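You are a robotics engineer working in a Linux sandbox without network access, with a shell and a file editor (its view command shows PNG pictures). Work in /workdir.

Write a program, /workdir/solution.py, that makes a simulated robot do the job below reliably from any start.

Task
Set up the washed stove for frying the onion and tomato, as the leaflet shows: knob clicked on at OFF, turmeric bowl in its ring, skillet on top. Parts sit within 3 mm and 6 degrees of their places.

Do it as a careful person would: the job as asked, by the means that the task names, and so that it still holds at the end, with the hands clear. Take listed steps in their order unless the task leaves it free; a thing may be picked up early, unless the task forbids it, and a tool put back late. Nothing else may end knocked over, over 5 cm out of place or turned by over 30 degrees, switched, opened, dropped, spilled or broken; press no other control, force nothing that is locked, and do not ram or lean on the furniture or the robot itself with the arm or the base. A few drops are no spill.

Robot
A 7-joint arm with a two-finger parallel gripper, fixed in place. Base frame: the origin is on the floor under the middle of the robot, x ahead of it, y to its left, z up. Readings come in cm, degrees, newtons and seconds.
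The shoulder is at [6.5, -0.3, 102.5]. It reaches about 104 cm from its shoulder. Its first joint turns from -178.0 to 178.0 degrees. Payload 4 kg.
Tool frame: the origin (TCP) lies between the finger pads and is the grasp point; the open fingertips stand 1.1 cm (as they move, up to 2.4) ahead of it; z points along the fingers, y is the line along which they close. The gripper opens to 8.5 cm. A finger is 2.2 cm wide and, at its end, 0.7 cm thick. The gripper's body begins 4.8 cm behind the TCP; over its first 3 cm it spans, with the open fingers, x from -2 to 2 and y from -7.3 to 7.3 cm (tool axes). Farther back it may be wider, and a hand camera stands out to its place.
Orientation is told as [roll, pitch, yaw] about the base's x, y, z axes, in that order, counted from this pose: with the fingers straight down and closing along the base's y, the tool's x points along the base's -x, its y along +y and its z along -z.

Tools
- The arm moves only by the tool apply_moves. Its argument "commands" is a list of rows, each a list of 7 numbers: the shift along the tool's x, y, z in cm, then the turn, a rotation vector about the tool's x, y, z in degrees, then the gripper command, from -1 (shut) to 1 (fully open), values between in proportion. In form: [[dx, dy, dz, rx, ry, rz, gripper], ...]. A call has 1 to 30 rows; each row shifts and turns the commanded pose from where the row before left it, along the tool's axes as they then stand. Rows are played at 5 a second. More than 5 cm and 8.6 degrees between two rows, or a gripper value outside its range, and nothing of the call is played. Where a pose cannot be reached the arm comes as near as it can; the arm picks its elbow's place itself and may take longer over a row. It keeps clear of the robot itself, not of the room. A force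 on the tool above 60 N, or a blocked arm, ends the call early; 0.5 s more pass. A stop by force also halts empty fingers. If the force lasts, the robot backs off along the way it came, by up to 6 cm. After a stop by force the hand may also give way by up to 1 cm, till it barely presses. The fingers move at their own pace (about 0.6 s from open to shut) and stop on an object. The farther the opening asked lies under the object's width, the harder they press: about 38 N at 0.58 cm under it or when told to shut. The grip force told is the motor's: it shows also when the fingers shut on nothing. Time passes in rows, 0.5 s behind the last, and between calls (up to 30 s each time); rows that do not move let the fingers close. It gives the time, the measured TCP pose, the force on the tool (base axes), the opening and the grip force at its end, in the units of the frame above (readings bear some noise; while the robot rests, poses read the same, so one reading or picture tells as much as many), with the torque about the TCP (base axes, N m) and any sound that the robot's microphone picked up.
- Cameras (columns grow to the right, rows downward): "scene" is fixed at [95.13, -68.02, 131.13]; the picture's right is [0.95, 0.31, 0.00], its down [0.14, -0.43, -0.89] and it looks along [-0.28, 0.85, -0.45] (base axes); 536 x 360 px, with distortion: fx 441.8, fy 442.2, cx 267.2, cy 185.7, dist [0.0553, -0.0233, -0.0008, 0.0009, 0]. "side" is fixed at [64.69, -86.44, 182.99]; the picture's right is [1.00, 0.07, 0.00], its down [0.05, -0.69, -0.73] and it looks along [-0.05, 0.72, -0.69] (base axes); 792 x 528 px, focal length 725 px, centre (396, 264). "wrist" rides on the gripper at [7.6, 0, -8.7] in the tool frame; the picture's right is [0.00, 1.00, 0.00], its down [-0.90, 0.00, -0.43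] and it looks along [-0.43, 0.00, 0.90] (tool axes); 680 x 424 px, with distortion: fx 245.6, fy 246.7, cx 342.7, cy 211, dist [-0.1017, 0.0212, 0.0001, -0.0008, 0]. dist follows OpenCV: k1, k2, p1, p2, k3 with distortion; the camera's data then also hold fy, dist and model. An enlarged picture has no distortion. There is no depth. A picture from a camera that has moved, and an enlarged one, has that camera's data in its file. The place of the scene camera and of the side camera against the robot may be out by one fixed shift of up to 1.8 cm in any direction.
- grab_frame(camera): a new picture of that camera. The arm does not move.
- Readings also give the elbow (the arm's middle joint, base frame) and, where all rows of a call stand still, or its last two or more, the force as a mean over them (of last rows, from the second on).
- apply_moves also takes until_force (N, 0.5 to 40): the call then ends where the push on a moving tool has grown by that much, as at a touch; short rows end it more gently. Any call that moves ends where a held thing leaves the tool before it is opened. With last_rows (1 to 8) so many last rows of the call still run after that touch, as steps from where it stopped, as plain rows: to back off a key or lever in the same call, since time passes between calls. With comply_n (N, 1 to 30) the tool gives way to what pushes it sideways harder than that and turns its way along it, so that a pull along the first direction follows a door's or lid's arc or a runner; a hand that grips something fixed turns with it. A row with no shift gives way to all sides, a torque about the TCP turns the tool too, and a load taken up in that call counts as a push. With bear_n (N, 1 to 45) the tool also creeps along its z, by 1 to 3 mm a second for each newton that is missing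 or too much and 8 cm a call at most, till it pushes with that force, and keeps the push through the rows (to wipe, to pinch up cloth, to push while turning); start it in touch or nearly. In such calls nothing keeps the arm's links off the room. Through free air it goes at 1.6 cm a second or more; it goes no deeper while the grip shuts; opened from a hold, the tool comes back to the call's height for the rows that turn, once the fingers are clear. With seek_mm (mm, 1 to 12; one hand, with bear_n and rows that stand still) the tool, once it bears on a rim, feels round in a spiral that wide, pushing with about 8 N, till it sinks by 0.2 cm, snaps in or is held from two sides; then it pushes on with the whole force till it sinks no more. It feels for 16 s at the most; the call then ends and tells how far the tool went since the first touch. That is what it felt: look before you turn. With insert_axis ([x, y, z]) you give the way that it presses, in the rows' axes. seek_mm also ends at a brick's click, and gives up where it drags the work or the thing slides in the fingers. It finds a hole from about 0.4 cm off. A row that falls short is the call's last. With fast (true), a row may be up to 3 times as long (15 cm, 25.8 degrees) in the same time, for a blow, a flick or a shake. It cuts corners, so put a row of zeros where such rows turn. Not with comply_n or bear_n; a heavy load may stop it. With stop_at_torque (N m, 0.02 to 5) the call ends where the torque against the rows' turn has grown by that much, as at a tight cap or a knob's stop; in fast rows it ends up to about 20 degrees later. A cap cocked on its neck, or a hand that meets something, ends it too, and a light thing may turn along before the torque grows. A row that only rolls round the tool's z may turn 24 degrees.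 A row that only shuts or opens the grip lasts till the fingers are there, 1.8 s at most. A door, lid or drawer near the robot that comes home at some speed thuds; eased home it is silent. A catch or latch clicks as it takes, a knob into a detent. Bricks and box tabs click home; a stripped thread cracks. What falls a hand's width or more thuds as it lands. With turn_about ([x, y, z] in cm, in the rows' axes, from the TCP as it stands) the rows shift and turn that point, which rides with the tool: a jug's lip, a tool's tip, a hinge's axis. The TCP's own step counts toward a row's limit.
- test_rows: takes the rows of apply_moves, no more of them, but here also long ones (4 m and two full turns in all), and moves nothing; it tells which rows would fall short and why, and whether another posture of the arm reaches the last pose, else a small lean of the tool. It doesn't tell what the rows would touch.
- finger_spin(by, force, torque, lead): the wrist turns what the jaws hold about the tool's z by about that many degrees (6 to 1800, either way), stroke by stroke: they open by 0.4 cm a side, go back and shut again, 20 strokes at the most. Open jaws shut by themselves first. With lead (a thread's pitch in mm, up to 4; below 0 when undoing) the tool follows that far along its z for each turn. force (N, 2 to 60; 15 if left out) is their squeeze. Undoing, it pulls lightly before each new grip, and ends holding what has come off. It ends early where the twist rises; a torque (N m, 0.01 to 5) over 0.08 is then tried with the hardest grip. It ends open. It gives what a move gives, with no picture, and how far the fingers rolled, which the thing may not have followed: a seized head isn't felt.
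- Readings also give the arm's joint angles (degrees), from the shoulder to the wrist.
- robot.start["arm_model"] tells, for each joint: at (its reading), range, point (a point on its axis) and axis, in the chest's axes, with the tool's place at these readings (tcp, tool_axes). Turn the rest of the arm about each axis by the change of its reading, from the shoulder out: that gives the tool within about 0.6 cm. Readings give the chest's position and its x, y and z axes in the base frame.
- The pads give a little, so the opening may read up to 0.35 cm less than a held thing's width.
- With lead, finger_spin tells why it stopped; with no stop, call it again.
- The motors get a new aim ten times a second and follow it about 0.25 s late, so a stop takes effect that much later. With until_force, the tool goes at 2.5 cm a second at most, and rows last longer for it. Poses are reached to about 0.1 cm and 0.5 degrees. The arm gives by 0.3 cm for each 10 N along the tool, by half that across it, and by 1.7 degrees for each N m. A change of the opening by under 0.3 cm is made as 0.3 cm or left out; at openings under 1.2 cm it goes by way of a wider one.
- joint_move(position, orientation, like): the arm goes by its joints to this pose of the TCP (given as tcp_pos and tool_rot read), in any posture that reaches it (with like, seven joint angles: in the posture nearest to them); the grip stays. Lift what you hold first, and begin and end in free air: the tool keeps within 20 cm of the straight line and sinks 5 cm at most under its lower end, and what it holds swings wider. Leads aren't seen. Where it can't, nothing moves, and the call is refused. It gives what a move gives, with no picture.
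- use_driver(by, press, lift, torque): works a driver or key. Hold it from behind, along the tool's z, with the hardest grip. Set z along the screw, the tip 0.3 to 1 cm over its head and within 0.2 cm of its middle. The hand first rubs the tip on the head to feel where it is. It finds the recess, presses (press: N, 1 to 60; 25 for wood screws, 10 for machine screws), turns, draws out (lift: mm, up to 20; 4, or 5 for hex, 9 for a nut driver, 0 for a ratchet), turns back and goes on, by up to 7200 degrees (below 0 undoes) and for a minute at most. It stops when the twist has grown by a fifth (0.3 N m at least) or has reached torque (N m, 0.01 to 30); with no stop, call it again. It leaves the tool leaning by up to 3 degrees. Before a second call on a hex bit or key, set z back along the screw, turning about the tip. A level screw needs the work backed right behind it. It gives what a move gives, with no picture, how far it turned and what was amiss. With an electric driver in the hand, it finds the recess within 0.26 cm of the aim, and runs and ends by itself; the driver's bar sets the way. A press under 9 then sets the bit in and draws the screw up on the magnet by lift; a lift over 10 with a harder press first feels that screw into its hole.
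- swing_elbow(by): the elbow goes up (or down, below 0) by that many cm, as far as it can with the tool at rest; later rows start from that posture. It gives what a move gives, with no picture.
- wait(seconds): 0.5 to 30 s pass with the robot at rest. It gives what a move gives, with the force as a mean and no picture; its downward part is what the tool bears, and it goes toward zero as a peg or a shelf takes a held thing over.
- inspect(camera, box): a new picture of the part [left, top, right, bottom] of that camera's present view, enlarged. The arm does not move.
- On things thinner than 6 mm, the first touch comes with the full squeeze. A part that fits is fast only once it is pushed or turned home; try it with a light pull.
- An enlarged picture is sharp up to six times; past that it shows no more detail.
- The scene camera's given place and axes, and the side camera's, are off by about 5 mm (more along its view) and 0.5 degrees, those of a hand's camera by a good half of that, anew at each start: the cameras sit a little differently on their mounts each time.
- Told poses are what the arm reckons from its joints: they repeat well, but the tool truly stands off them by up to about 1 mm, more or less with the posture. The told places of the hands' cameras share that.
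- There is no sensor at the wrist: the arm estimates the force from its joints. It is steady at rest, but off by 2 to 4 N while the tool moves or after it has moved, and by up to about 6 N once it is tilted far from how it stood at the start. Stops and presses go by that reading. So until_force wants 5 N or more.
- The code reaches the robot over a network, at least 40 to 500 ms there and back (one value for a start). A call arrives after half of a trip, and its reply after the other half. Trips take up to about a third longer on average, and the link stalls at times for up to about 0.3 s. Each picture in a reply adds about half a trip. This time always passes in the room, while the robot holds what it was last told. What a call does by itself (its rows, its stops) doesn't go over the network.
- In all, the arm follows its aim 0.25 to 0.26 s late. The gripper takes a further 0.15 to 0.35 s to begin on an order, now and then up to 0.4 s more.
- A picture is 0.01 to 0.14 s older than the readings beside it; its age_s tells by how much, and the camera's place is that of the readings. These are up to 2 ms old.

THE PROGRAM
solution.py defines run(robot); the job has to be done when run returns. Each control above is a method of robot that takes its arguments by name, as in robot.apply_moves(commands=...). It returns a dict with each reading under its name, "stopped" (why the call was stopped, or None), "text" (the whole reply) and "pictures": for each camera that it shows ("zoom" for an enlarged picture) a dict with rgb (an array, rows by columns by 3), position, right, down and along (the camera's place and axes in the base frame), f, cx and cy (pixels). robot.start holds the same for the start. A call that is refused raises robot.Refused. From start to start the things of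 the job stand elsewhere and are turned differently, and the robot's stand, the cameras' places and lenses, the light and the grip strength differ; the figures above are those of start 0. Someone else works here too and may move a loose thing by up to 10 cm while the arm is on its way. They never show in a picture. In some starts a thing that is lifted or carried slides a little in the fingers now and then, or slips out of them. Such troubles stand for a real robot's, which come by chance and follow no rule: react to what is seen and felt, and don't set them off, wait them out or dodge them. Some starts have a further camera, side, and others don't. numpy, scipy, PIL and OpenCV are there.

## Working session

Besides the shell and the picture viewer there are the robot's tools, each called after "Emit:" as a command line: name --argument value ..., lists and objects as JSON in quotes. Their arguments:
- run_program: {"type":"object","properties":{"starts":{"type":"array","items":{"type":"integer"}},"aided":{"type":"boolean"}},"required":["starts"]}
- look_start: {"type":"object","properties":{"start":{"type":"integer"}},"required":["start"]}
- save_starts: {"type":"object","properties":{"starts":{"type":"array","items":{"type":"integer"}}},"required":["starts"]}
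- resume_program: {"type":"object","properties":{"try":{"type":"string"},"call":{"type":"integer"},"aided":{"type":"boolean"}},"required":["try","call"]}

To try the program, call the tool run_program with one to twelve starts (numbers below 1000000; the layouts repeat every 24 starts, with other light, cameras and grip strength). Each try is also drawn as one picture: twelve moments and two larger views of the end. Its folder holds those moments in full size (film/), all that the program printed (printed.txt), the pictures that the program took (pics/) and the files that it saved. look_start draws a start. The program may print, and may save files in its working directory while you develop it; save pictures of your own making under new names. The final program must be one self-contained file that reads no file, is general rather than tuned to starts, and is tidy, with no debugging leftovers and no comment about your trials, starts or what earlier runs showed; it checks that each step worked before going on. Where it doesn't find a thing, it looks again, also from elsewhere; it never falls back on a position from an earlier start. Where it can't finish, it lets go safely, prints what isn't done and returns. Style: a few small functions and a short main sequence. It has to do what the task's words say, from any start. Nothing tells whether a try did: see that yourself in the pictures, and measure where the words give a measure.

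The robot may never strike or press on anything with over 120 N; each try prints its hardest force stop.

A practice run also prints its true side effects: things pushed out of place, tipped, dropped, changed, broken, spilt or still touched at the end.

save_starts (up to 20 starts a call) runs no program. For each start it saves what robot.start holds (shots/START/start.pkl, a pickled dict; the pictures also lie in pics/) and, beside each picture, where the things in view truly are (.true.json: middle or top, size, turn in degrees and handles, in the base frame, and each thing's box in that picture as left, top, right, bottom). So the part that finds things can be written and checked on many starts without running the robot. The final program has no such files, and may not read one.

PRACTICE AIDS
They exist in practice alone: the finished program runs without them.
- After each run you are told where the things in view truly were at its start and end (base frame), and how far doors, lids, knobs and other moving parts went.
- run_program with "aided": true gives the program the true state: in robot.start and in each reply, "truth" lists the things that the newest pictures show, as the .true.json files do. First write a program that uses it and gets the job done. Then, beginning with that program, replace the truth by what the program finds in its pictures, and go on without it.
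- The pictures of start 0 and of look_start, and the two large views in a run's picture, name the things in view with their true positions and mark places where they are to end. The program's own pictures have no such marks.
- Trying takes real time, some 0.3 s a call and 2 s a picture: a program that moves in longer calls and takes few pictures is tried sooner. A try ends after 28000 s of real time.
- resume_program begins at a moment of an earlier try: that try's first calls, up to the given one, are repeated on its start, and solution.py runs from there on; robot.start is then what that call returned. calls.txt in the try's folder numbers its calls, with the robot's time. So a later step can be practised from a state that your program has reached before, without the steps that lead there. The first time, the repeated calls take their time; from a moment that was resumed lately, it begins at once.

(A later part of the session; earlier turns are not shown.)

View /workdir/view/a.png

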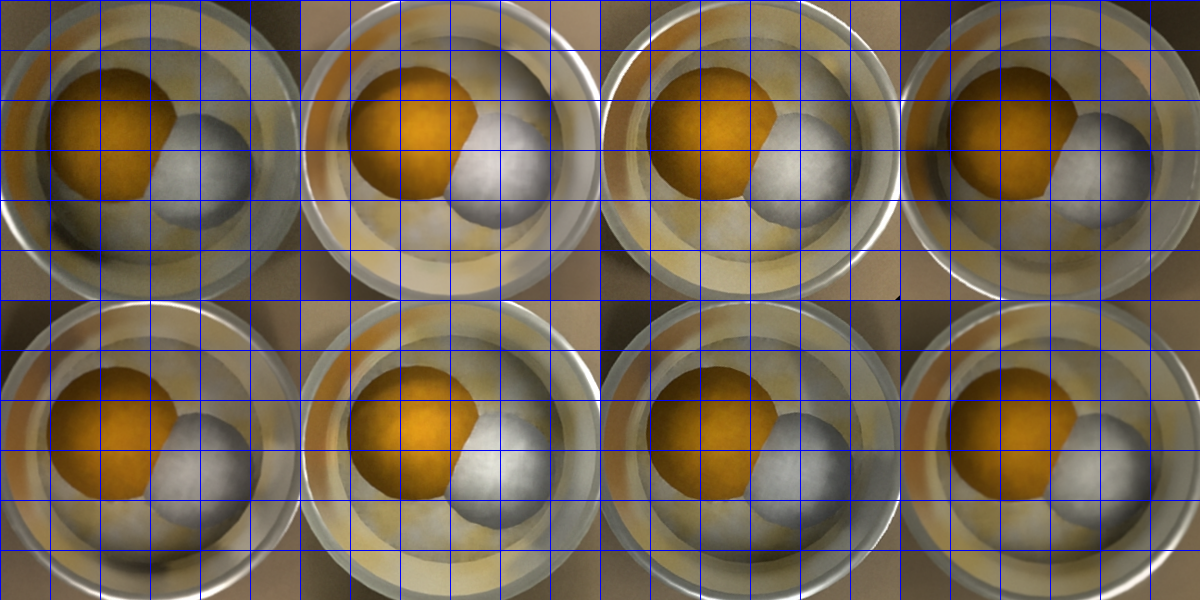

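```bash
cd /workdir/dev && cat mk.sh && cat p1_motion.py && cat p2_shapes.py
```

```text
cd /workdir/dev; cat p1_motion.py p2_shapes.py p3_vision.py p4_plan.py p5_job.py $1 > ../solution.py; python3 -c "import sys; sys.path.insert(0,'/workdir'); import solution"; wc -l ../solution.py
"""Set the washed stove up as its leaflet shows.

Order: drip ring, burner head, flame ring, flame spreader, pronged stand, knob, bowl, skillet.
Each part is found with the hand camera by fitting its edges, gripped, measured again in the
fingers, put on its seat and checked there.  Lengths are in cm, angles in degrees, and a pose
is a 4 x 4 matrix in the base frame.
"""
from dataclasses import dataclass, field

import cv2
import numpy as np
from scipy.optimize import least_squares
from scipy.signal import fftconvolve
from scipy.spatial.transform import Rotation


# ---------------------------------------------------------------- poses

def pose(at=(0, 0, 0), yaw=0.0, lean=(0, 0)):
    """The pose at a point, leaning by a level rotation vector and then turned by yaw."""
    T = np.eye(4)
    T[:3, :3] = (Rotation.from_rotvec([0, 0, yaw], degrees=True)
                 * Rotation.from_rotvec([*lean, 0], degrees=True)).as_matrix()
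    T[:3, 3] = at
    return T


def angles(T):
    """The yaw and lean of a pose."""
    turn = Rotation.from_matrix(T[:3, :3])
    _, _, z, w = turn.as_quat()
    yaw = wrap(np.degrees(2 * np.arctan2(z, w)))
    rest = Rotation.from_rotvec([0, 0, -yaw], degrees=True) * turn
    return yaw, rest.as_rotvec(degrees=True)[:2]


def wrap(angle, period=360):
    return (angle + period / 2) % period - period / 2


def place(T, points):
    return np.asarray(points, float) @ T[:3, :3].T + T[:3, 3]


def shifted(T, by):
    return pose(by) @ T


def nudge(step):
    """The pose of a small step: a shift and a rotation vector."""
    T = pose(step[:3])
    T[:3, :3] = Rotation.from_rotvec(step[3:], degrees=True).as_matrix()
    return T


def step_of(T):
    return np.r_[T[:3, 3], Rotation.from_matrix(T[:3, :3]).as_rotvec(degrees=True)]


inv, norm = np.linalg.inv, np.linalg.norm
DOWN = np.diag([1.0, -1, -1, 1])    # fingers down, camera on the +x side


# ---------------------------------------------------------------- arm

WRIST = 30.95       # from the wrist's centre to the TCP
REACH = 72.2        # from the shoulder to the wrist's centre, elbow still a little bent
OPEN = 8.5
TOLD_ZERO = np.diag([-1.0, 1, -1])      # the tool's axes when tool_rot reads zero
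CAMERA = np.array([[0, -0.903, -0.430, 7.6], [1, 0, 0, 0], [0, -0.430, 0.903, -8.7], [0, 0, 0, 1]])
CAMERA_LEAN = 25.5  # the hand leans this much when its camera looks straight down


def finger_tip(gap):
    """How far the fingertips stand ahead of the TCP at this opening."""
    return np.sqrt(5.75 ** 2 - (gap / 2 - 0.55) ** 2) - 3.3


class Arm:
    """Moves the tool from its measured pose."""

    def __init__(self, robot):
        self.robot, self.grip = robot, 1.0
        self.shoulder = np.add(robot.start["chest position"], robot.start["arm_model"]["point"][1])
        self.read(robot.start)

    def read(self, reply):
        self.reply, self.gap = reply, reply["finger_gap"]
        self.tool = pose(reply["tcp_pos"])
        self.tool[:3, :3] = Rotation.from_euler("xyz", reply["tool_rot"], degrees=True).as_matrix() @ TOLD_ZERO
        return reply

    def bearing(self, point):
        return np.degrees(np.arctan2(point[..., 1] - self.shoulder[1], point[..., 0] - self.shoulder[0]))

    def stretch(self, T):
        return norm(T[..., :3, 3] - WRIST * T[..., :3, 2] - self.shoulder, axis=-1)

    def twist(self, T):
        """How far the hand is turned from its middle position, camera outward."""
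        turn = np.arctan2(T[..., 1, 0] + T[..., 0, 1], T[..., 0, 0] - T[..., 1, 1])
        return wrap(np.degrees(turn) - self.bearing(T[..., :3, 3] - WRIST * T[..., :3, 2]))

    def drawn_in(self, T):
        """The pose, brought level towards the shoulder as far as the reach requires."""
        wrist = place(T, (0, 0, -WRIST)) - self.shoulder
        room = np.sqrt(max(REACH ** 2 - wrist[2] ** 2, 1))
        return shifted(T, np.r_[wrist[:2] * min(0, room / norm(wrist[:2]) - 1), 0])

    def course(self, T, last_joint=0):
        """Position, yaw and lean of a tool pose; the yaw is counted so that the last joint can follow it."""
        twist = last_joint + wrap(self.twist(T) - last_joint)
        return np.r_[T[:3, 3], self.bearing(place(T, (0, 0, -WRIST))) + twist, angles(T @ DOWN)[1]]

    def rows(self, goals, speed):
        """Rows along straight legs through the goals, easing in and out of each."""
        rows, here, a = [], self.tool, self.course(self.tool, self.reply["joint angles"][6])
        for b in map(self.course, goals):
            way = b - a
            count = int(np.ceil(max(norm(way[:3]) / (speed / 5), (abs(way[3]) + norm(way[4:])) / min(8, speed / 2), 1)))
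            pace = np.r_[0.3, 0.7, np.ones(count - 2), 0.7, 0.3] if count > 2 else np.ones(count)
            for q in a + np.outer(np.cumsum(pace) / pace.sum(), way):
                there = pose(q[:3], q[3], q[4:]) @ DOWN
                rows.append([*map(float, step_of(inv(here) @ there)), self.grip])
                here = there
            a = b
        return rows

    def move(self, *goals, speed=20, touch=None):
        """Go through the goals; False if the arm was stopped or fell short."""
        rows = self.rows(goals, speed) + [[0.0] * 6 + [self.grip]]
        guard = {"until_force": touch} if touch else {}
        for i in range(0, len(rows), 30):
            if self.read(self.robot.apply_moves(commands=rows[i:i + 30], **guard))["stopped"]:
                self.rest()
                return False
        if self.miss(goals[-1]) > 0.3:
            self.rest()
        return self.miss(goals[-1]) < 1.0

    def travel(self, goal, gap=OPEN):
        """Take the empty hand to the goal over the top of everything, opening it to gap on the way."""
        up, over = (self.drawn_in(shifted(T, (0, 0, max(CLEAR - T[2, 3], 0)))) for T in (self.tool, goal))
        if self.miss(up) > 1:
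            self.move(up, speed=24)
        self.grip = 2 * gap / OPEN - 1
        return self.move(*[over][:int(self.tool[2, 3] > -1 and over[2, 3] > goal[2, 3] + 0.1)], goal, speed=24)

    def press(self, force):
        """Push along the fingers with this force."""
        self.read(self.robot.apply_moves(commands=[[0.0] * 6 + [self.grip]] * 15, bear_n=force))

    def unfold(self, goal):
        """Go through free air to the goal, ending with the elbow up and the wrist untwisted."""
        turn = Rotation.from_matrix(goal[:3, :3] @ TOLD_ZERO).as_euler("xyz", degrees=True)
        try:
            self.read(self.robot.joint_move(position=goal[:3, 3].tolist(), orientation=turn.tolist(),
                                            like=[float(self.bearing(goal[:3, 3])), 10, 0, 95, 0, 50, 0]))
        except self.robot.Refused:
            pass
        return self.miss(goal) < 1.0 or self.move(goal)

    def miss(self, goal):
        step = step_of(inv(self.tool) @ goal)
        return max(norm(step[:3]), norm(step[3:]) / 5)

    def settle(self, goal):
        """Take out what a move has left of the way to the goal."""
        for _ in range(2):
            if self.miss(goal) > 0.06:
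                self.move(goal, speed=5)

    def rest(self):
        return self.read(self.robot.wait(seconds=0.5))

    def jaws(self, gap):
        self.grip = float(np.clip(2 * gap / OPEN - 1, -1, 1))
        self.read(self.robot.apply_moves(commands=[[0.0] * 6 + [self.grip]]))


# ---------------------------------------------------------------- shapes

def circle(radius, z, count):
    a = np.linspace(0, 2 * np.pi, count, endpoint=False)
    return np.c_[radius * np.cos(a), radius * np.sin(a), z + 0 * a]


def box_lines(x0, x1, y0, y1, z):
    corners = [(x0, y0, z), (x1, y0, z), (x1, y1, z), (x0, y1, z)]
    return list(zip(corners, corners[1:] + corners[:1]))


def hand_pieces(gap):
    """Points on convex pieces that enclose the hand as its camera sees it, in the tool frame."""
    tip, half = finger_tip(gap), gap / 2
    pieces = [[(1.15, half, tip), (1.15, half + 0.75, tip), (1.15, half + 1.5, tip - 2.5),
               (1.15, half, tip - 4), (1.15, half + 1.5, tip - 4)],
              [(1.4, half + 0.2, tip - 3.6), (1.4, half + 2, tip - 3.6), (2, half + 3.1, tip - 5.6),
               (2, half - 0.6, tip - 5.2), (2, 0.6, -7.8), (2, 5.6 + 0.2 * gap, -7.8)],
              [(2, 0, -4.8), (2, 3.2, -4.8), (3.8, 0, -7.8), (3, 3.8, -7.8)]]
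    corners = [np.array([(sx * x, side * y, z) for x, y, z in piece for sx in (1, -1)])
               for piece in pieces for side in (1, -1)]
    return [np.array([(a + b) / 2 for i, a in enumerate(box) for b in box[i:]]) for box in corners]


def hand_cloud(gap):
    """Points on the whole hand, with its camera and the wrist, in the tool frame."""
    camera = [(x, y, z) for x, z in ((5, -8), (8, -7.8), (11, -7)) for y in (-4.5, -2, 0, 2, 4.5)]
    wrist = [(4.8 * np.cos(a), 4.8 * np.sin(a), z) for a in np.arange(0, 6.2, 0.52) for z in (-11, -16, -24)]
    return np.vstack([*hand_pieces(gap), camera, wrist])


@dataclass(eq=False)
class Shape:
    """A thing's edges, about an upright axis through the middle of its foot."""
    name: str
    section: list                   # outline (radius, height) of its round body
    rings: list                     # its round edges: (radius, height[, x, y])
    lines: list = field(default_factory=list)
    period: float = 0               # it looks the same after this turn; 0 if it is round
    patch: tuple = None             # a circle on it (radius, height), and its tint there against the table

    def __post_init__(self):
        points, tangents = [], []
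        for r, z, *centre in self.rings:
            count = int(np.clip(20 * r, 16, 100))
            points.append(circle(r, z, count) + (*(centre or (0, 0)), 0))
            tangents.append(np.cross((0, 0, 1), circle(1, 0, count)))
        for a, b in np.array(self.lines, float):
            count = int(np.clip(4 * norm(b - a), 3, 30))
            points.append(a + (b - a) * np.linspace(0.1, 0.9, count)[:, None])
            tangents.append(np.tile((b - a) / norm(b - a), (count, 1)))
        self.points, self.tangents = np.vstack(points), np.vstack(tangents)
        self.radius, self.height = np.max(self.section, axis=0)
        self.solid = np.zeros((300, 600), np.float32)
        cv2.fillPoly(self.solid, [np.round(np.multiply(self.section, 50)).astype(np.int32)], 1)
        tops = [(r / 50, np.flatnonzero(column)[-1] / 50) for r, column in enumerate(self.solid.T) if column.any()]
        self.cloud = np.vstack([self.points, *(circle(r, z, 300) for r, z in tops[::-8])])
        self.solid = cv2.erode(self.solid, np.ones((3, 3)))
        middle = [ring for ring in self.rings if len(ring) == 2]
        self.round = Shape(self.name, self.section, middle) if self.period and middle else self

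    def in_sight(self, eye):
        """Which edge points the round body itself does not hide from an eye."""
        rays = eye - self.points
        rays /= norm(rays, axis=1, keepdims=True)
        way = self.points[:, None] + rays[:, None] * np.geomspace(0.12, 5, 24)[:, None]
        return sample(self.solid, 50 * np.stack([norm(way[..., :2], axis=2), way[..., 2]], -1)).max(1) < 0.5


SPINDLE, BOWL_RING = (8.2, -14.3), (-8.2, -14.0)
STOVE = Shape(
    "stove", [(1.3, 0), (3.4, 0), (3.4, 0.55), (3.1, 0.85), (1.55, 0.85), (1.3, 0.55)],
    [(8.2, 0), (3.4, 0.55), (1.3, 0.55), (7.6, 0), (3.1, 0.85), (1.55, 0.85),
     (2.6, 0, *BOWL_RING), (3.1, 0, *BOWL_RING), (2.2, 0, *SPINDLE)],
    box_lines(-13, 13, -18.5, 11.5, -0.2) + box_lines(6.9, 9.5, -11.75, -10.65, 0)
    + box_lines(6.9, 9.5, -17.95, -16.85, 0) + box_lines(3.1, 5.7, -14.85, -13.75, 0), 360)
FINGERS = Shape(        # the grey strips on the open fingers, in the tool frame
    "fingers", [(0, 0)], [],
    [((1.1, side * a[0], a[1]), (1.1, side * b[0], b[1])) for side in (1, -1)
     for a, b in box_lines(4.44, 4.97, -2.71, 0.7, 0)] * 4, 360)


# ---------------------------------------------------------------- parts

@dataclass(eq=False)
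class Grip:
    tool: np.ndarray    # the tool's pose in the part's frame
    width: float
    opening: float
    cost: float
    final: bool         # good for seating the part, and not only for moving it


def grips(width, spare, reach, low, headings, tilts, best=90, turn=0, flare=0):
    """Grips with the fingertips down to height low, reach away from the axis on each of the headings.

    The hand tilts about the closing line (more than best only to move the part), is turned
    against the heading, and leans outward by flare to follow a wall.
    """
    found = []
    for heading in headings:
        for tilt in tilts:
            rise = np.sin(np.radians(tilt))
            tips = (pose(yaw=heading) @ pose((-reach, 0, low), lean=(0, -flare)) @ pose(yaw=turn)
                    @ pose((0.8 * rise, 0, 1.1 * abs(rise)), lean=(0, -tilt)))
            found.append(Grip(tips @ DOWN @ pose((0, 0, -finger_tip(width))), width, min(width + spare, OPEN),
                              (tilt / 15) ** 2, abs(tilt) <= best))
    return found


@dataclass(eq=False)
class Part(Shape):
    seat: np.ndarray = None     # its place in the stove's frame
    entry: float = 1            # height over its seat at which it is clear of the stove
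    grips: list = None
    drop: float = -0.3          # height over its seat to which it is lowered, unless it touches first
    push: float = 0             # force that it may take to push it home

    def __post_init__(self):
        super().__post_init__()
        clouds = {(width, opening): np.vstack([hand_cloud(opening)[::2], hand_pieces(width)[0], hand_pieces(width)[1]])
                  for width, opening in {(grip.width, grip.opening) for grip in self.grips}}
        self.tools = np.array([grip.tool for grip in self.grips])
        self.hands = np.array([place(grip.tool, clouds[grip.width, grip.opening]) for grip in self.grips])


def prongs():
    tops = [[(3.9, side, 5.5), (9.2, side, 5.5)] for side in (-0.18, 0.18)]
    return [place(pose(yaw=a), top) for a in (0, 90, 180, 270) for top in tops]


ROUND, TILTS = range(0, 360, 15), range(0, 46, 5)
DRIP_RING = Part(
    "drip ring", [(3.5, 0), (6.45, 0), (7.2, 1.5), (6.9, 1.5), (6.24, 0.12), (3.5, 0.3)],
    [(7.2, 1.5), (3.5, 0.3), (6.24, 0.12), (6.9, 1.5)], patch=(5, 0.1, 0.2, -0.37), seat=pose(), entry=0.9,
    grips=[grip for turn in (90, -90) for grip in grips(0.25, 1, 6.38, 0.7, ROUND, [0], turn=turn, flare=32)], drop=0.25)
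HEAD = Part(
    "burner head", [(0.89, 0), (1.25, 0), (1.25, 1.5), (2.8, 2.4), (2.8, 3.6), (2.2, 3.6), (2.05, 3.45), (2.05, 3), (0.89, 3)],
    [(2.8, 3.6), (0.89, 3), (2.2, 3.6), (2.05, 3.45), (2.05, 3), (2.8, 2.4)], patch=(2.5, 3.6, -0.25, -0.36),
    seat=pose((0, 0, -1.4)), entry=2.25, grips=grips(5.6, 2, 0, 2.5, ROUND, TILTS, 25))
FLAME_RING = Part(
    "flame ring", [(0.86, 0), (1.95, 0), (1.95, 0.5), (2.9, 0.5), (2.9, 1.29), (2.4, 1.48), (1.05, 1.5), (0.86, 1.25)],
    [(2.9, 1.29), (1.05, 1.5), (0.86, 1.25), (2.9, 0.5)], patch=(1.5, 1.5, -0.35, 0.75),
    seat=pose((0, 0, 1.7)), entry=0.5,
    grips=grips(5.8, 2, 0, 0.6, ROUND, (0, 5, 10, 15)) + grips(5.8, 2, 0, 0.3, ROUND, TILTS, -1))
SPREADER = Part(
    "flame spreader", [(0, 0), (0.8, 0), (0.8, 0.55), (1.5, 0.55), (1.5, 1.36), (0, 1.6)],
    [(1.5, 1.36), (1.5, 0.55)], patch=(0.9, 1.5, -1.1, -0.4), seat=pose((0, 0, 2.65)), entry=0.5,
    grips=grips(3, 2, 0, 0.7, ROUND, (0, 5, 10, 15)) + grips(3, 2, 0, 0.3, ROUND, TILTS, -1))
STAND = Part(
    "pronged stand", [(8.28, 0), (8.78, 0), (8.78, 1.25), (8.28, 1.25)],
    [(8.78, 1.25), (8.28, 1.25), (8.28, 0.1), (8.78, 0.1)], prongs(), 90, (8.5, 1.2, -1.15, -0.3),
    seat=pose(yaw=45), entry=1,
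    grips=[grip for turn in (0, 180) for grip in grips(0.36, 2, 6.2, 3.6, (0, 90, 180, 270), TILTS, turn=turn)])
KNOB = Part(
    "gas knob", [(0, 0), (1.9, 0), (1.9, 1), (1.65, 1.45), (0, 1.45)],
    [(1.9, 1), (1.9, 0)], box_lines(-0.16, 0.16, 0.05, 1.57, 2.6) * 3, 360, (1.3, 1.45, -1.2, -0.4),
    seat=pose((*SPINDLE, 0.1)), entry=1.2, push=45,
    grips=grips(1.1, 2, 0, 1.55, (90, 270), [0]) + grips(3.8, 2, 0, 0.3, ROUND, TILTS, -1))
BOWL = Part(
    "turmeric bowl", [(0, 0), (2.3, 0), (2.93, 2.6), (2.67, 2.6), (2.15, 0.25), (0, 0.25)],
    [(2.93, 2.6), (2.67, 2.6)], patch=(2.8, 2.6, 0.2, -0.32), seat=pose((*BOWL_RING, 0)), entry=0.4,
    grips=grips(5.8, 2, 0, 1.2, ROUND, TILTS))
SKILLET = Part(
    "skillet", [(0, 0), (8.1, 0), (10, 4), (9.5, 4), (7.9, 1.5), (0, 1.5)],
    [(10, 4), (9.5, 4)], [((13, y, 3.7), (24, y, 5.3)) for y in (-1.25, 1.25)] * 2, 360, (9.75, 4, -1.1, -0.15),
    seat=pose((0, 0, 5.5)), entry=0.3,
    grips=[grip for turn in (90, -90) for grip in grips(0.4, 1.6, 8.85, 1.75, range(-130, 131, 10), [0], turn=turn, flare=22)])
PARTS = [DRIP_RING, HEAD, FLAME_RING, SPREADER, STAND, KNOB, BOWL, SKILLET]
SEARCH_ORDER = [SKILLET, STAND, DRIP_RING, FLAME_RING, HEAD, BOWL, KNOB, SPREADER]     # the most distinct first
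```

```bash
cd /workdir/dev && cat p3_vision.py && cat p4_plan.py
```

```text
# ---------------------------------------------------------------- pictures

GRID = 0.2          # cell of a plan view
TABLE = 74.0        # height of the table top


class View:
    """A picture of the hand camera; mount is how the camera sits off its told place.

    The hand is masked out, unless gap is None.
    """

    def __init__(self, picture, tool, gap, mount):
        self.lens, self.rgb, self.tool = picture, picture["rgb"].astype(np.float32), tool
        self.told = pose(picture["position"])
        axes = np.column_stack([picture["right"], picture["down"], picture["along"]])
        self.told[:3, :3] = Rotation.from_matrix(axes).as_matrix()
        self.camera = self.told @ mount
        self.tone = cv2.GaussianBlur(16 * np.sqrt(self.rgb + 4), (0, 0), 1.0)
        self.free = np.ones(self.rgb.shape[:2], np.float32)
        for piece in hand_pieces(gap) if gap is not None else ():
            outline = np.clip(self.project(place(tool, piece)), -5000, 5000).astype(np.int32)
            cv2.fillConvexPoly(self.free, cv2.convexHull(outline), 0)
        margin = 2 * int(picture["f"] / 120) + 1
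        self.free = cv2.erode(self.free, np.ones((margin, margin)), borderValue=0)

    def project(self, points, camera=None):
        local = place(inv(self.camera if camera is None else camera), points)
        x, y = (np.clip(local[..., i] / np.maximum(local[..., 2], 0.1), -3, 3) for i in (0, 1))
        if "dist" in self.lens:
            (k1, k2, p1, p2, _), r2 = self.lens["dist"], x * x + y * y
            k = 1 + k1 * r2 + k2 * r2 * r2
            x, y = (x * k + 2 * p1 * x * y + p2 * (r2 + 2 * x * x),
                    y * k + 2 * p2 * x * y + p1 * (r2 + 2 * y * y))
        f = self.lens["f"]
        return np.stack([x * f + self.lens["cx"], y * self.lens.get("fy", f) + self.lens["cy"]], -1) - 0.5

    def scale(self, point):
        """Pixels per cm at a point."""
        return self.lens["f"] / max(place(inv(self.camera), point)[2], 1)

    def edges(self, shape, T, window):
        """Look across the shape's edges, up to window to either side, for the picture's edges.

        Gives the indices of the edge points in sight, the pixels found for them, the
        directions looked in, and whether an edge running the right way was found.
        """
        points, tangents = place(T, shape.points), shape.tangents @ T[:3, :3].T
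        pixels = self.project(points)
        seen = np.flatnonzero((sample(self.free, pixels[None])[0] > 0.5)
                              & shape.in_sight(place(inv(T), self.camera[:3, 3])))
        if not len(seen):
            return seen, np.zeros((0, 2)), np.zeros((0, 2)), np.zeros(0, bool)
        pixels = pixels[seen]
        along = self.project(points[seen] + 0.01 * tangents[seen]) - pixels
        along /= norm(along, axis=1, keepdims=True) + 1e-9
        across = along[:, ::-1] * (1, -1)
        reach = max(1.5, window * self.scale(T[:3, 3]))
        offsets = np.arange(-np.ceil(reach) - 1, np.ceil(reach) + 1.1, 0.5)
        line = pixels[:, None] + across[:, None] * offsets[:, None]
        strips = np.array([sample(self.tone, line + k * along[:, None]) for k in (-2, 0, 2)])
        rise = norm(strips.mean(0)[:, 2:] - strips.mean(0)[:, :-2], axis=2)
        drift = norm(strips[2] - strips[0], axis=2)[:, 1:-1] / 4
        before, here, after, offsets = rise[:, :-2], rise[:, 1:-1], rise[:, 2:], offsets[2:-2]
        peaks = (here >= before) & (here > after) & (here > 1.2 + 2 * drift[:, 1:-1])
        best = np.argmax(peaks * np.sqrt(here) * np.exp(-(offsets / reach) ** 2), axis=1)
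        a, b, c, found = (m[np.arange(len(best)), best] for m in (before, here, after, peaks))
        offset = offsets[best] + np.clip(0.25 * (a - c) / np.minimum(a - 2 * b + c, -1e-6), -0.25, 0.25)
        return seen, pixels + across * offset[:, None], across, found & (abs(offset) <= reach)


def sample(image, pixels):
    pixels = pixels.astype(np.float32)
    return cv2.remap(image, pixels[..., 0], pixels[..., 1], cv2.INTER_LINEAR)


def misfit(view, shape, T, match, camera=None):
    """How far, in cm, the shape's edges lie from the picture's edges matched with them."""
    seen, pixels, across, found = match
    gaps = ((view.project(place(T, shape.points[seen]), camera) - pixels) * across).sum(1)
    return gaps[found] / view.scale(T[:3, 3])


def solve(errors, slack, start, window):
    """The values, within about slack of zero, that make the errors least; outliers count little."""
    def weighed(x):
        e = errors(x * slack) / (0.3 * window)
        return np.r_[np.sign(e) * np.sqrt(np.log1p(e * e)) * 0.5, x]
    return slack * least_squares(weighed, start / slack, method="lm", max_nfev=12 * (len(slack) + 1)).x


def fit(view, shape, T, slack, windows=(0.4, 0.25, 0.15, 0.1, 0.06, 0.06)):
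    """Refine a shape's pose; slack says how freely it shifts and turns in its own axes.

    Gives the pose and the share of its edges in sight that the picture bears out.
    """
    slack, step = np.maximum(slack, 1e-4) * (1, 1, 1, 1, 1, bool(shape.period) + 1e-4), np.zeros(6)
    for window in windows:
        match = view.edges(shape, T @ nudge(step), window)
        step = solve(lambda s: misfit(view, shape, T @ nudge(s), match), slack, step, window)
    T = T @ nudge(step)
    return T, agreement(view, shape, T)


def agreement(view, shape, T, window=0.06):
    found = view.edges(shape, T, window)[3]
    return found.sum() / max(len(found), 0.25 * len(shape.points))


def fit_best(view, shape, guesses, slack, count=3):
    """The best of the fits from the most promising few of some guesses."""
    guesses = sorted(guesses, key=lambda T: -agreement(view, shape, T, 0.2))[:count]
    return max((fit(view, shape, T, slack) for T in guesses), key=lambda result: result[1])


def fit_resting(view, shape, T):
    """Fit a shape that was last seen at T, and may lie cocked on something."""
    level = fit(view, shape, T, (0.4, 0.4, 0.15, 1, 1, 3))
    if level[1] > 0.75:
        return level
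    ray = (view.camera[:3, 3] - T[:3, 3]) / (view.camera[2, 3] - T[2, 3])
    guesses = [shifted(T, up * way) @ pose(lean=(a, b)) for up in (0, 0.7, 1.4) for way in (ray, np.eye(3)[2])
               for a in range(-16, 17, 8) for b in range(-16, 17, 8)]
    cocked = fit_best(view, shape, guesses, (0.6, 0.6, 0.6, 6, 6, 4), 5)
    return cocked if cocked[1] > level[1] + 0.08 else level


def fit_any_yaw(view, shape, T):
    """Fit a level shape near T, whichever way it is turned."""
    T = fit(view, shape.round, T, (0.4, 0.4, 0, 0, 0, 0), (0.4, 0.2))[0]
    turns = [T @ pose(yaw=a) for a in np.arange(0, shape.period, 3)] or [T]
    return fit_best(view, shape, turns, (0.3, 0.3, 0.1, 0, 0, 3), 2)


def tint(rgb):
    """Brightness and warmth of colours."""
    logs = np.log(rgb + 3)
    return np.stack([logs.mean(-1), logs[..., 0] - logs[..., 2]], -1)


class Plan:
    """A view laid on the table's plane, round the point under the camera; for finding things anywhere in it."""

    def __init__(self, view, table_tint):
        self.view, self.eye = view, view.camera[:3, 3]
        x, y = np.meshgrid(*[np.arange(-250, 251) * GRID] * 2)
        self.cells = np.stack([x + self.eye[0], y + self.eye[1], 0 * x + TABLE], -1)
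        pixels = view.project(self.cells)
        blur = max(0.7, 0.6 * GRID * view.lens["f"] / (self.eye[2] - TABLE))
        rgb, free = sample(cv2.GaussianBlur(view.rgb, (0, 0), blur), pixels), sample(view.free, pixels)
        dy, dx = np.gradient(np.log(rgb + 10), axis=(0, 1))
        slope = ((dx + 1j * dy) ** 2).mean(2)
        self.slope = free * slope / (abs(slope) + 0.03 ** 2)
        self.tint = np.minimum(tint(rgb) - table_tint, (0.25, 0.9))

    def round_each(self, image, radius, height, turns):
        """For each cell, the mean of an image along a level circle about it, as the camera sees that."""
        zoom = (self.eye[2] - TABLE) / (self.eye[2] - height)
        cells = int(radius * zoom / GRID) + 3
        z = np.arange(-cells, cells + 1) + 1j * np.arange(-cells, cells + 1)[:, None]
        ring = np.exp(-(abs(z) - radius * zoom / GRID) ** 2 / 0.6)
        means = fftconvolve(image, ring / ring.sum() * np.exp(-1j * turns * np.angle(z)), "same").real
        return cv2.warpAffine(means, cv2.getRotationMatrix2D((250, 250), 0, 1 / zoom), means.shape)

    def rub_out(self, shape, T):
        """Keep a known thing's edges from being taken for another's."""
        rays = place(T, shape.points) - self.eye
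        for cell in rays[:, :2] / rays[:, 2:] * (TABLE - self.eye[2]) / GRID + 250:
            column, row = np.clip(np.round(cell), 2, 498).astype(int)
            self.slope[row - 2:row + 3, column - 2:column + 3] = 0

    def likely(self, shape, height, where=1):
        """The likeliest few places for a shape standing at this height, each with its score."""
        score = where * np.mean([self.round_each(self.slope, r, height + z, 2) for r, z in shape.rings[:3]], 0)
        if shape.patch:
            r, z, *colour = shape.patch
            alike = np.exp(-0.5 * (((self.tint - colour) / (0.45, 0.22)) ** 2).sum(2))
            score = score * self.round_each(alike, r, height + z, 0)
        for _ in range(3):
            row, column = np.unravel_index(np.argmax(score), score.shape)
            yield score[row, column], pose([*self.cells[row, column, :2], height])
            cv2.circle(score, (int(column), int(row)), int(1.5 / GRID), 0, -1)


def calibrate(views, hand, stove):
    """The camera's mount and the stove's pose that fit all views of the stove and one of the fingers."""
    slack = np.r_[[0.25] * 6, 1, 1, 1, 0.02, 0.02, 2, [0.01] * 3 * len(views)]
    own = [fit(view, STOVE, stove, (1, 1, 0.5, 0.4, 0.4, 1), (0.7, 0.5, 0.3, 0.2, 0.1))[0] for view in views]
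    matches = [view.edges(STOVE, T, 0.08) for view, T in zip(views, own)]

    def stove_errors(x):
        cameras = [shifted(view.told @ nudge(x[:6]), by) for view, by in zip(views, x[12:].reshape(-1, 3))]
        return np.concatenate([misfit(view, STOVE, stove @ nudge(x[6:12]), match, camera)
                               for view, match, camera in zip(views, matches, cameras)])

    x = solve(stove_errors, slack, np.zeros(len(slack)), 0.4)
    hand.camera = hand.told @ nudge(x[:6])
    near = [hand.tool @ pose(np.subtract(cell, (3, 2, 1)) / 9) for cell in np.ndindex(7, 5, 3)]
    fingers = max(near, key=lambda T: agreement(hand, FINGERS, T, 0.08))
    match = hand.edges(FINGERS, fit(hand, FINGERS, fingers, (0.5, 0.5, 0.5, 0, 0, 0), (0.1, 0.06))[0], 0.06)
    for window in (0.4, 0.1):
        x = solve(lambda x: np.r_[stove_errors(x), misfit(hand, FINGERS, hand.tool, match, hand.told @ nudge(x[:6]))],
                  slack, x, window)
    return nudge(x[:6]), stove @ nudge(x[6:12])


# ---------------------------------------------------------------- planning

def on_stove(points):
    """Which points, in the stove's frame, lie over its top."""
    return (abs(points[..., 0]) < 13) & (abs(points[..., 1] + 3.5) < 15)


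class Ground:
    """The height of whatever stands on the table; the room behind the stove is left to the leaflet."""

    def __init__(self, stove, places):
        self.frame = inv(stove)
        y, x = np.mgrid[-80:80:GRID, -80:80:GRID]
        top = np.where(on_stove(np.stack([x, y], -1)), 0, -8.0)
        top = np.where((x > -31) & (x < 23) & (y > 15), np.minimum(1.6 * (y - 15) - 6, 19), top)
        for shape, T in [(STOVE, stove), *places.items()]:
            points = place(self.frame @ T, shape.cloud)
            np.maximum.at(top, self.cells(points), points[:, 2])
        discs = [cv2.getStructuringElement(cv2.MORPH_ELLIPSE, (size, size)) for size in (3, 15)]
        self.tight, self.roomy = (cv2.dilate(top, disc) for disc in discs)

    @staticmethod
    def cells(points):
        cells = np.clip((points[..., :2] + 80) / GRID + 0.5, 0, 160 / GRID - 1).astype(int)
        return cells[..., 1], cells[..., 0]

    def room(self, T, cloud):
        """How high the lowest points of a cloud at T are: over the ground, and over the ground nearby."""
        points = place(self.frame @ T, cloud)
        cells = self.cells(points)
        return [(points[..., 2] - top[cells]).min(-1) for top in (self.tight, self.roomy)]


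def strain(arm, ground, part, T):
    """For each of a part's grips, how awkward it is with the part at T; infinite if it can't be done."""
    tools = T @ part.tools
    stretch = np.maximum(arm.stretch(tools), arm.stretch(shifted(tools, (0, 0, part.entry + 1.5))))
    twist = abs(arm.twist(tools))
    able = (stretch < REACH) & (stretch > 33) & (twist < 140)
    over, near = ground.room(T, part.hands[able])
    cost = np.full(len(tools), np.inf)
    cost[able] = np.where(over > -0.1, np.clip(-2 * near, 0, 4), np.inf)
    return cost + (twist / 90) ** 2 + np.maximum(stretch - REACH + 1.5, 0)


def resting_places(arm, ground, part, stove, T):
    """Free level places where a part may be put down for a new grip."""
    inward = (arm.shoulder - T[:3, 3]) * (1, 1, 0)
    spots = [place(stove, (0, -13.5, 0))] + [
        (*(T[:2, 3] + way * inward[:2] / norm(inward)), stove[2, 3] - 8) for way in (0, 4, 8)]
    foot = part.cloud[::7] * (1, 1, 0)
    poses = [pose(spot, yaw) for spot in spots[int(part.radius > 3):] for yaw in range(0, int(part.period or 360), 15)]
    return [there for there in poses if ground.room(there, foot)[1] > -0.1]


def choose(arm, ground, part, stove, T):
    """The grip for a part at T, where to take it, and whether that is its seat; None if there is no way."""
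    own, final = np.array([(grip.cost, 0 if grip.final else np.inf) for grip in part.grips]).T
    take = strain(arm, ground, part, T) + own
    seats = [stove @ part.seat @ pose(yaw=yaw) for yaw in np.arange(0, 360, part.period or 15)]
    seat = np.array([strain(arm, ground, part, there) for there in seats]) + final
    best, grip = np.unravel_index(np.argmin(take + seat), seat.shape)
    cost, way = take[grip] + seat[best, grip], (part.grips[grip], seats[best], True)
    if cost > 12:
        for there in resting_places(arm, ground, part, stove, T):
            rest = strain(arm, ground, part, there)
            total = 10 + (take + rest).min() + (rest + own + seat).min() + 4 * (there[2, 3] < stove[2, 3] - 1)
            if total < cost:
                cost, way = total, (part.grips[np.argmin(take + rest)], there, False)
    return way if cost < np.inf else None
```

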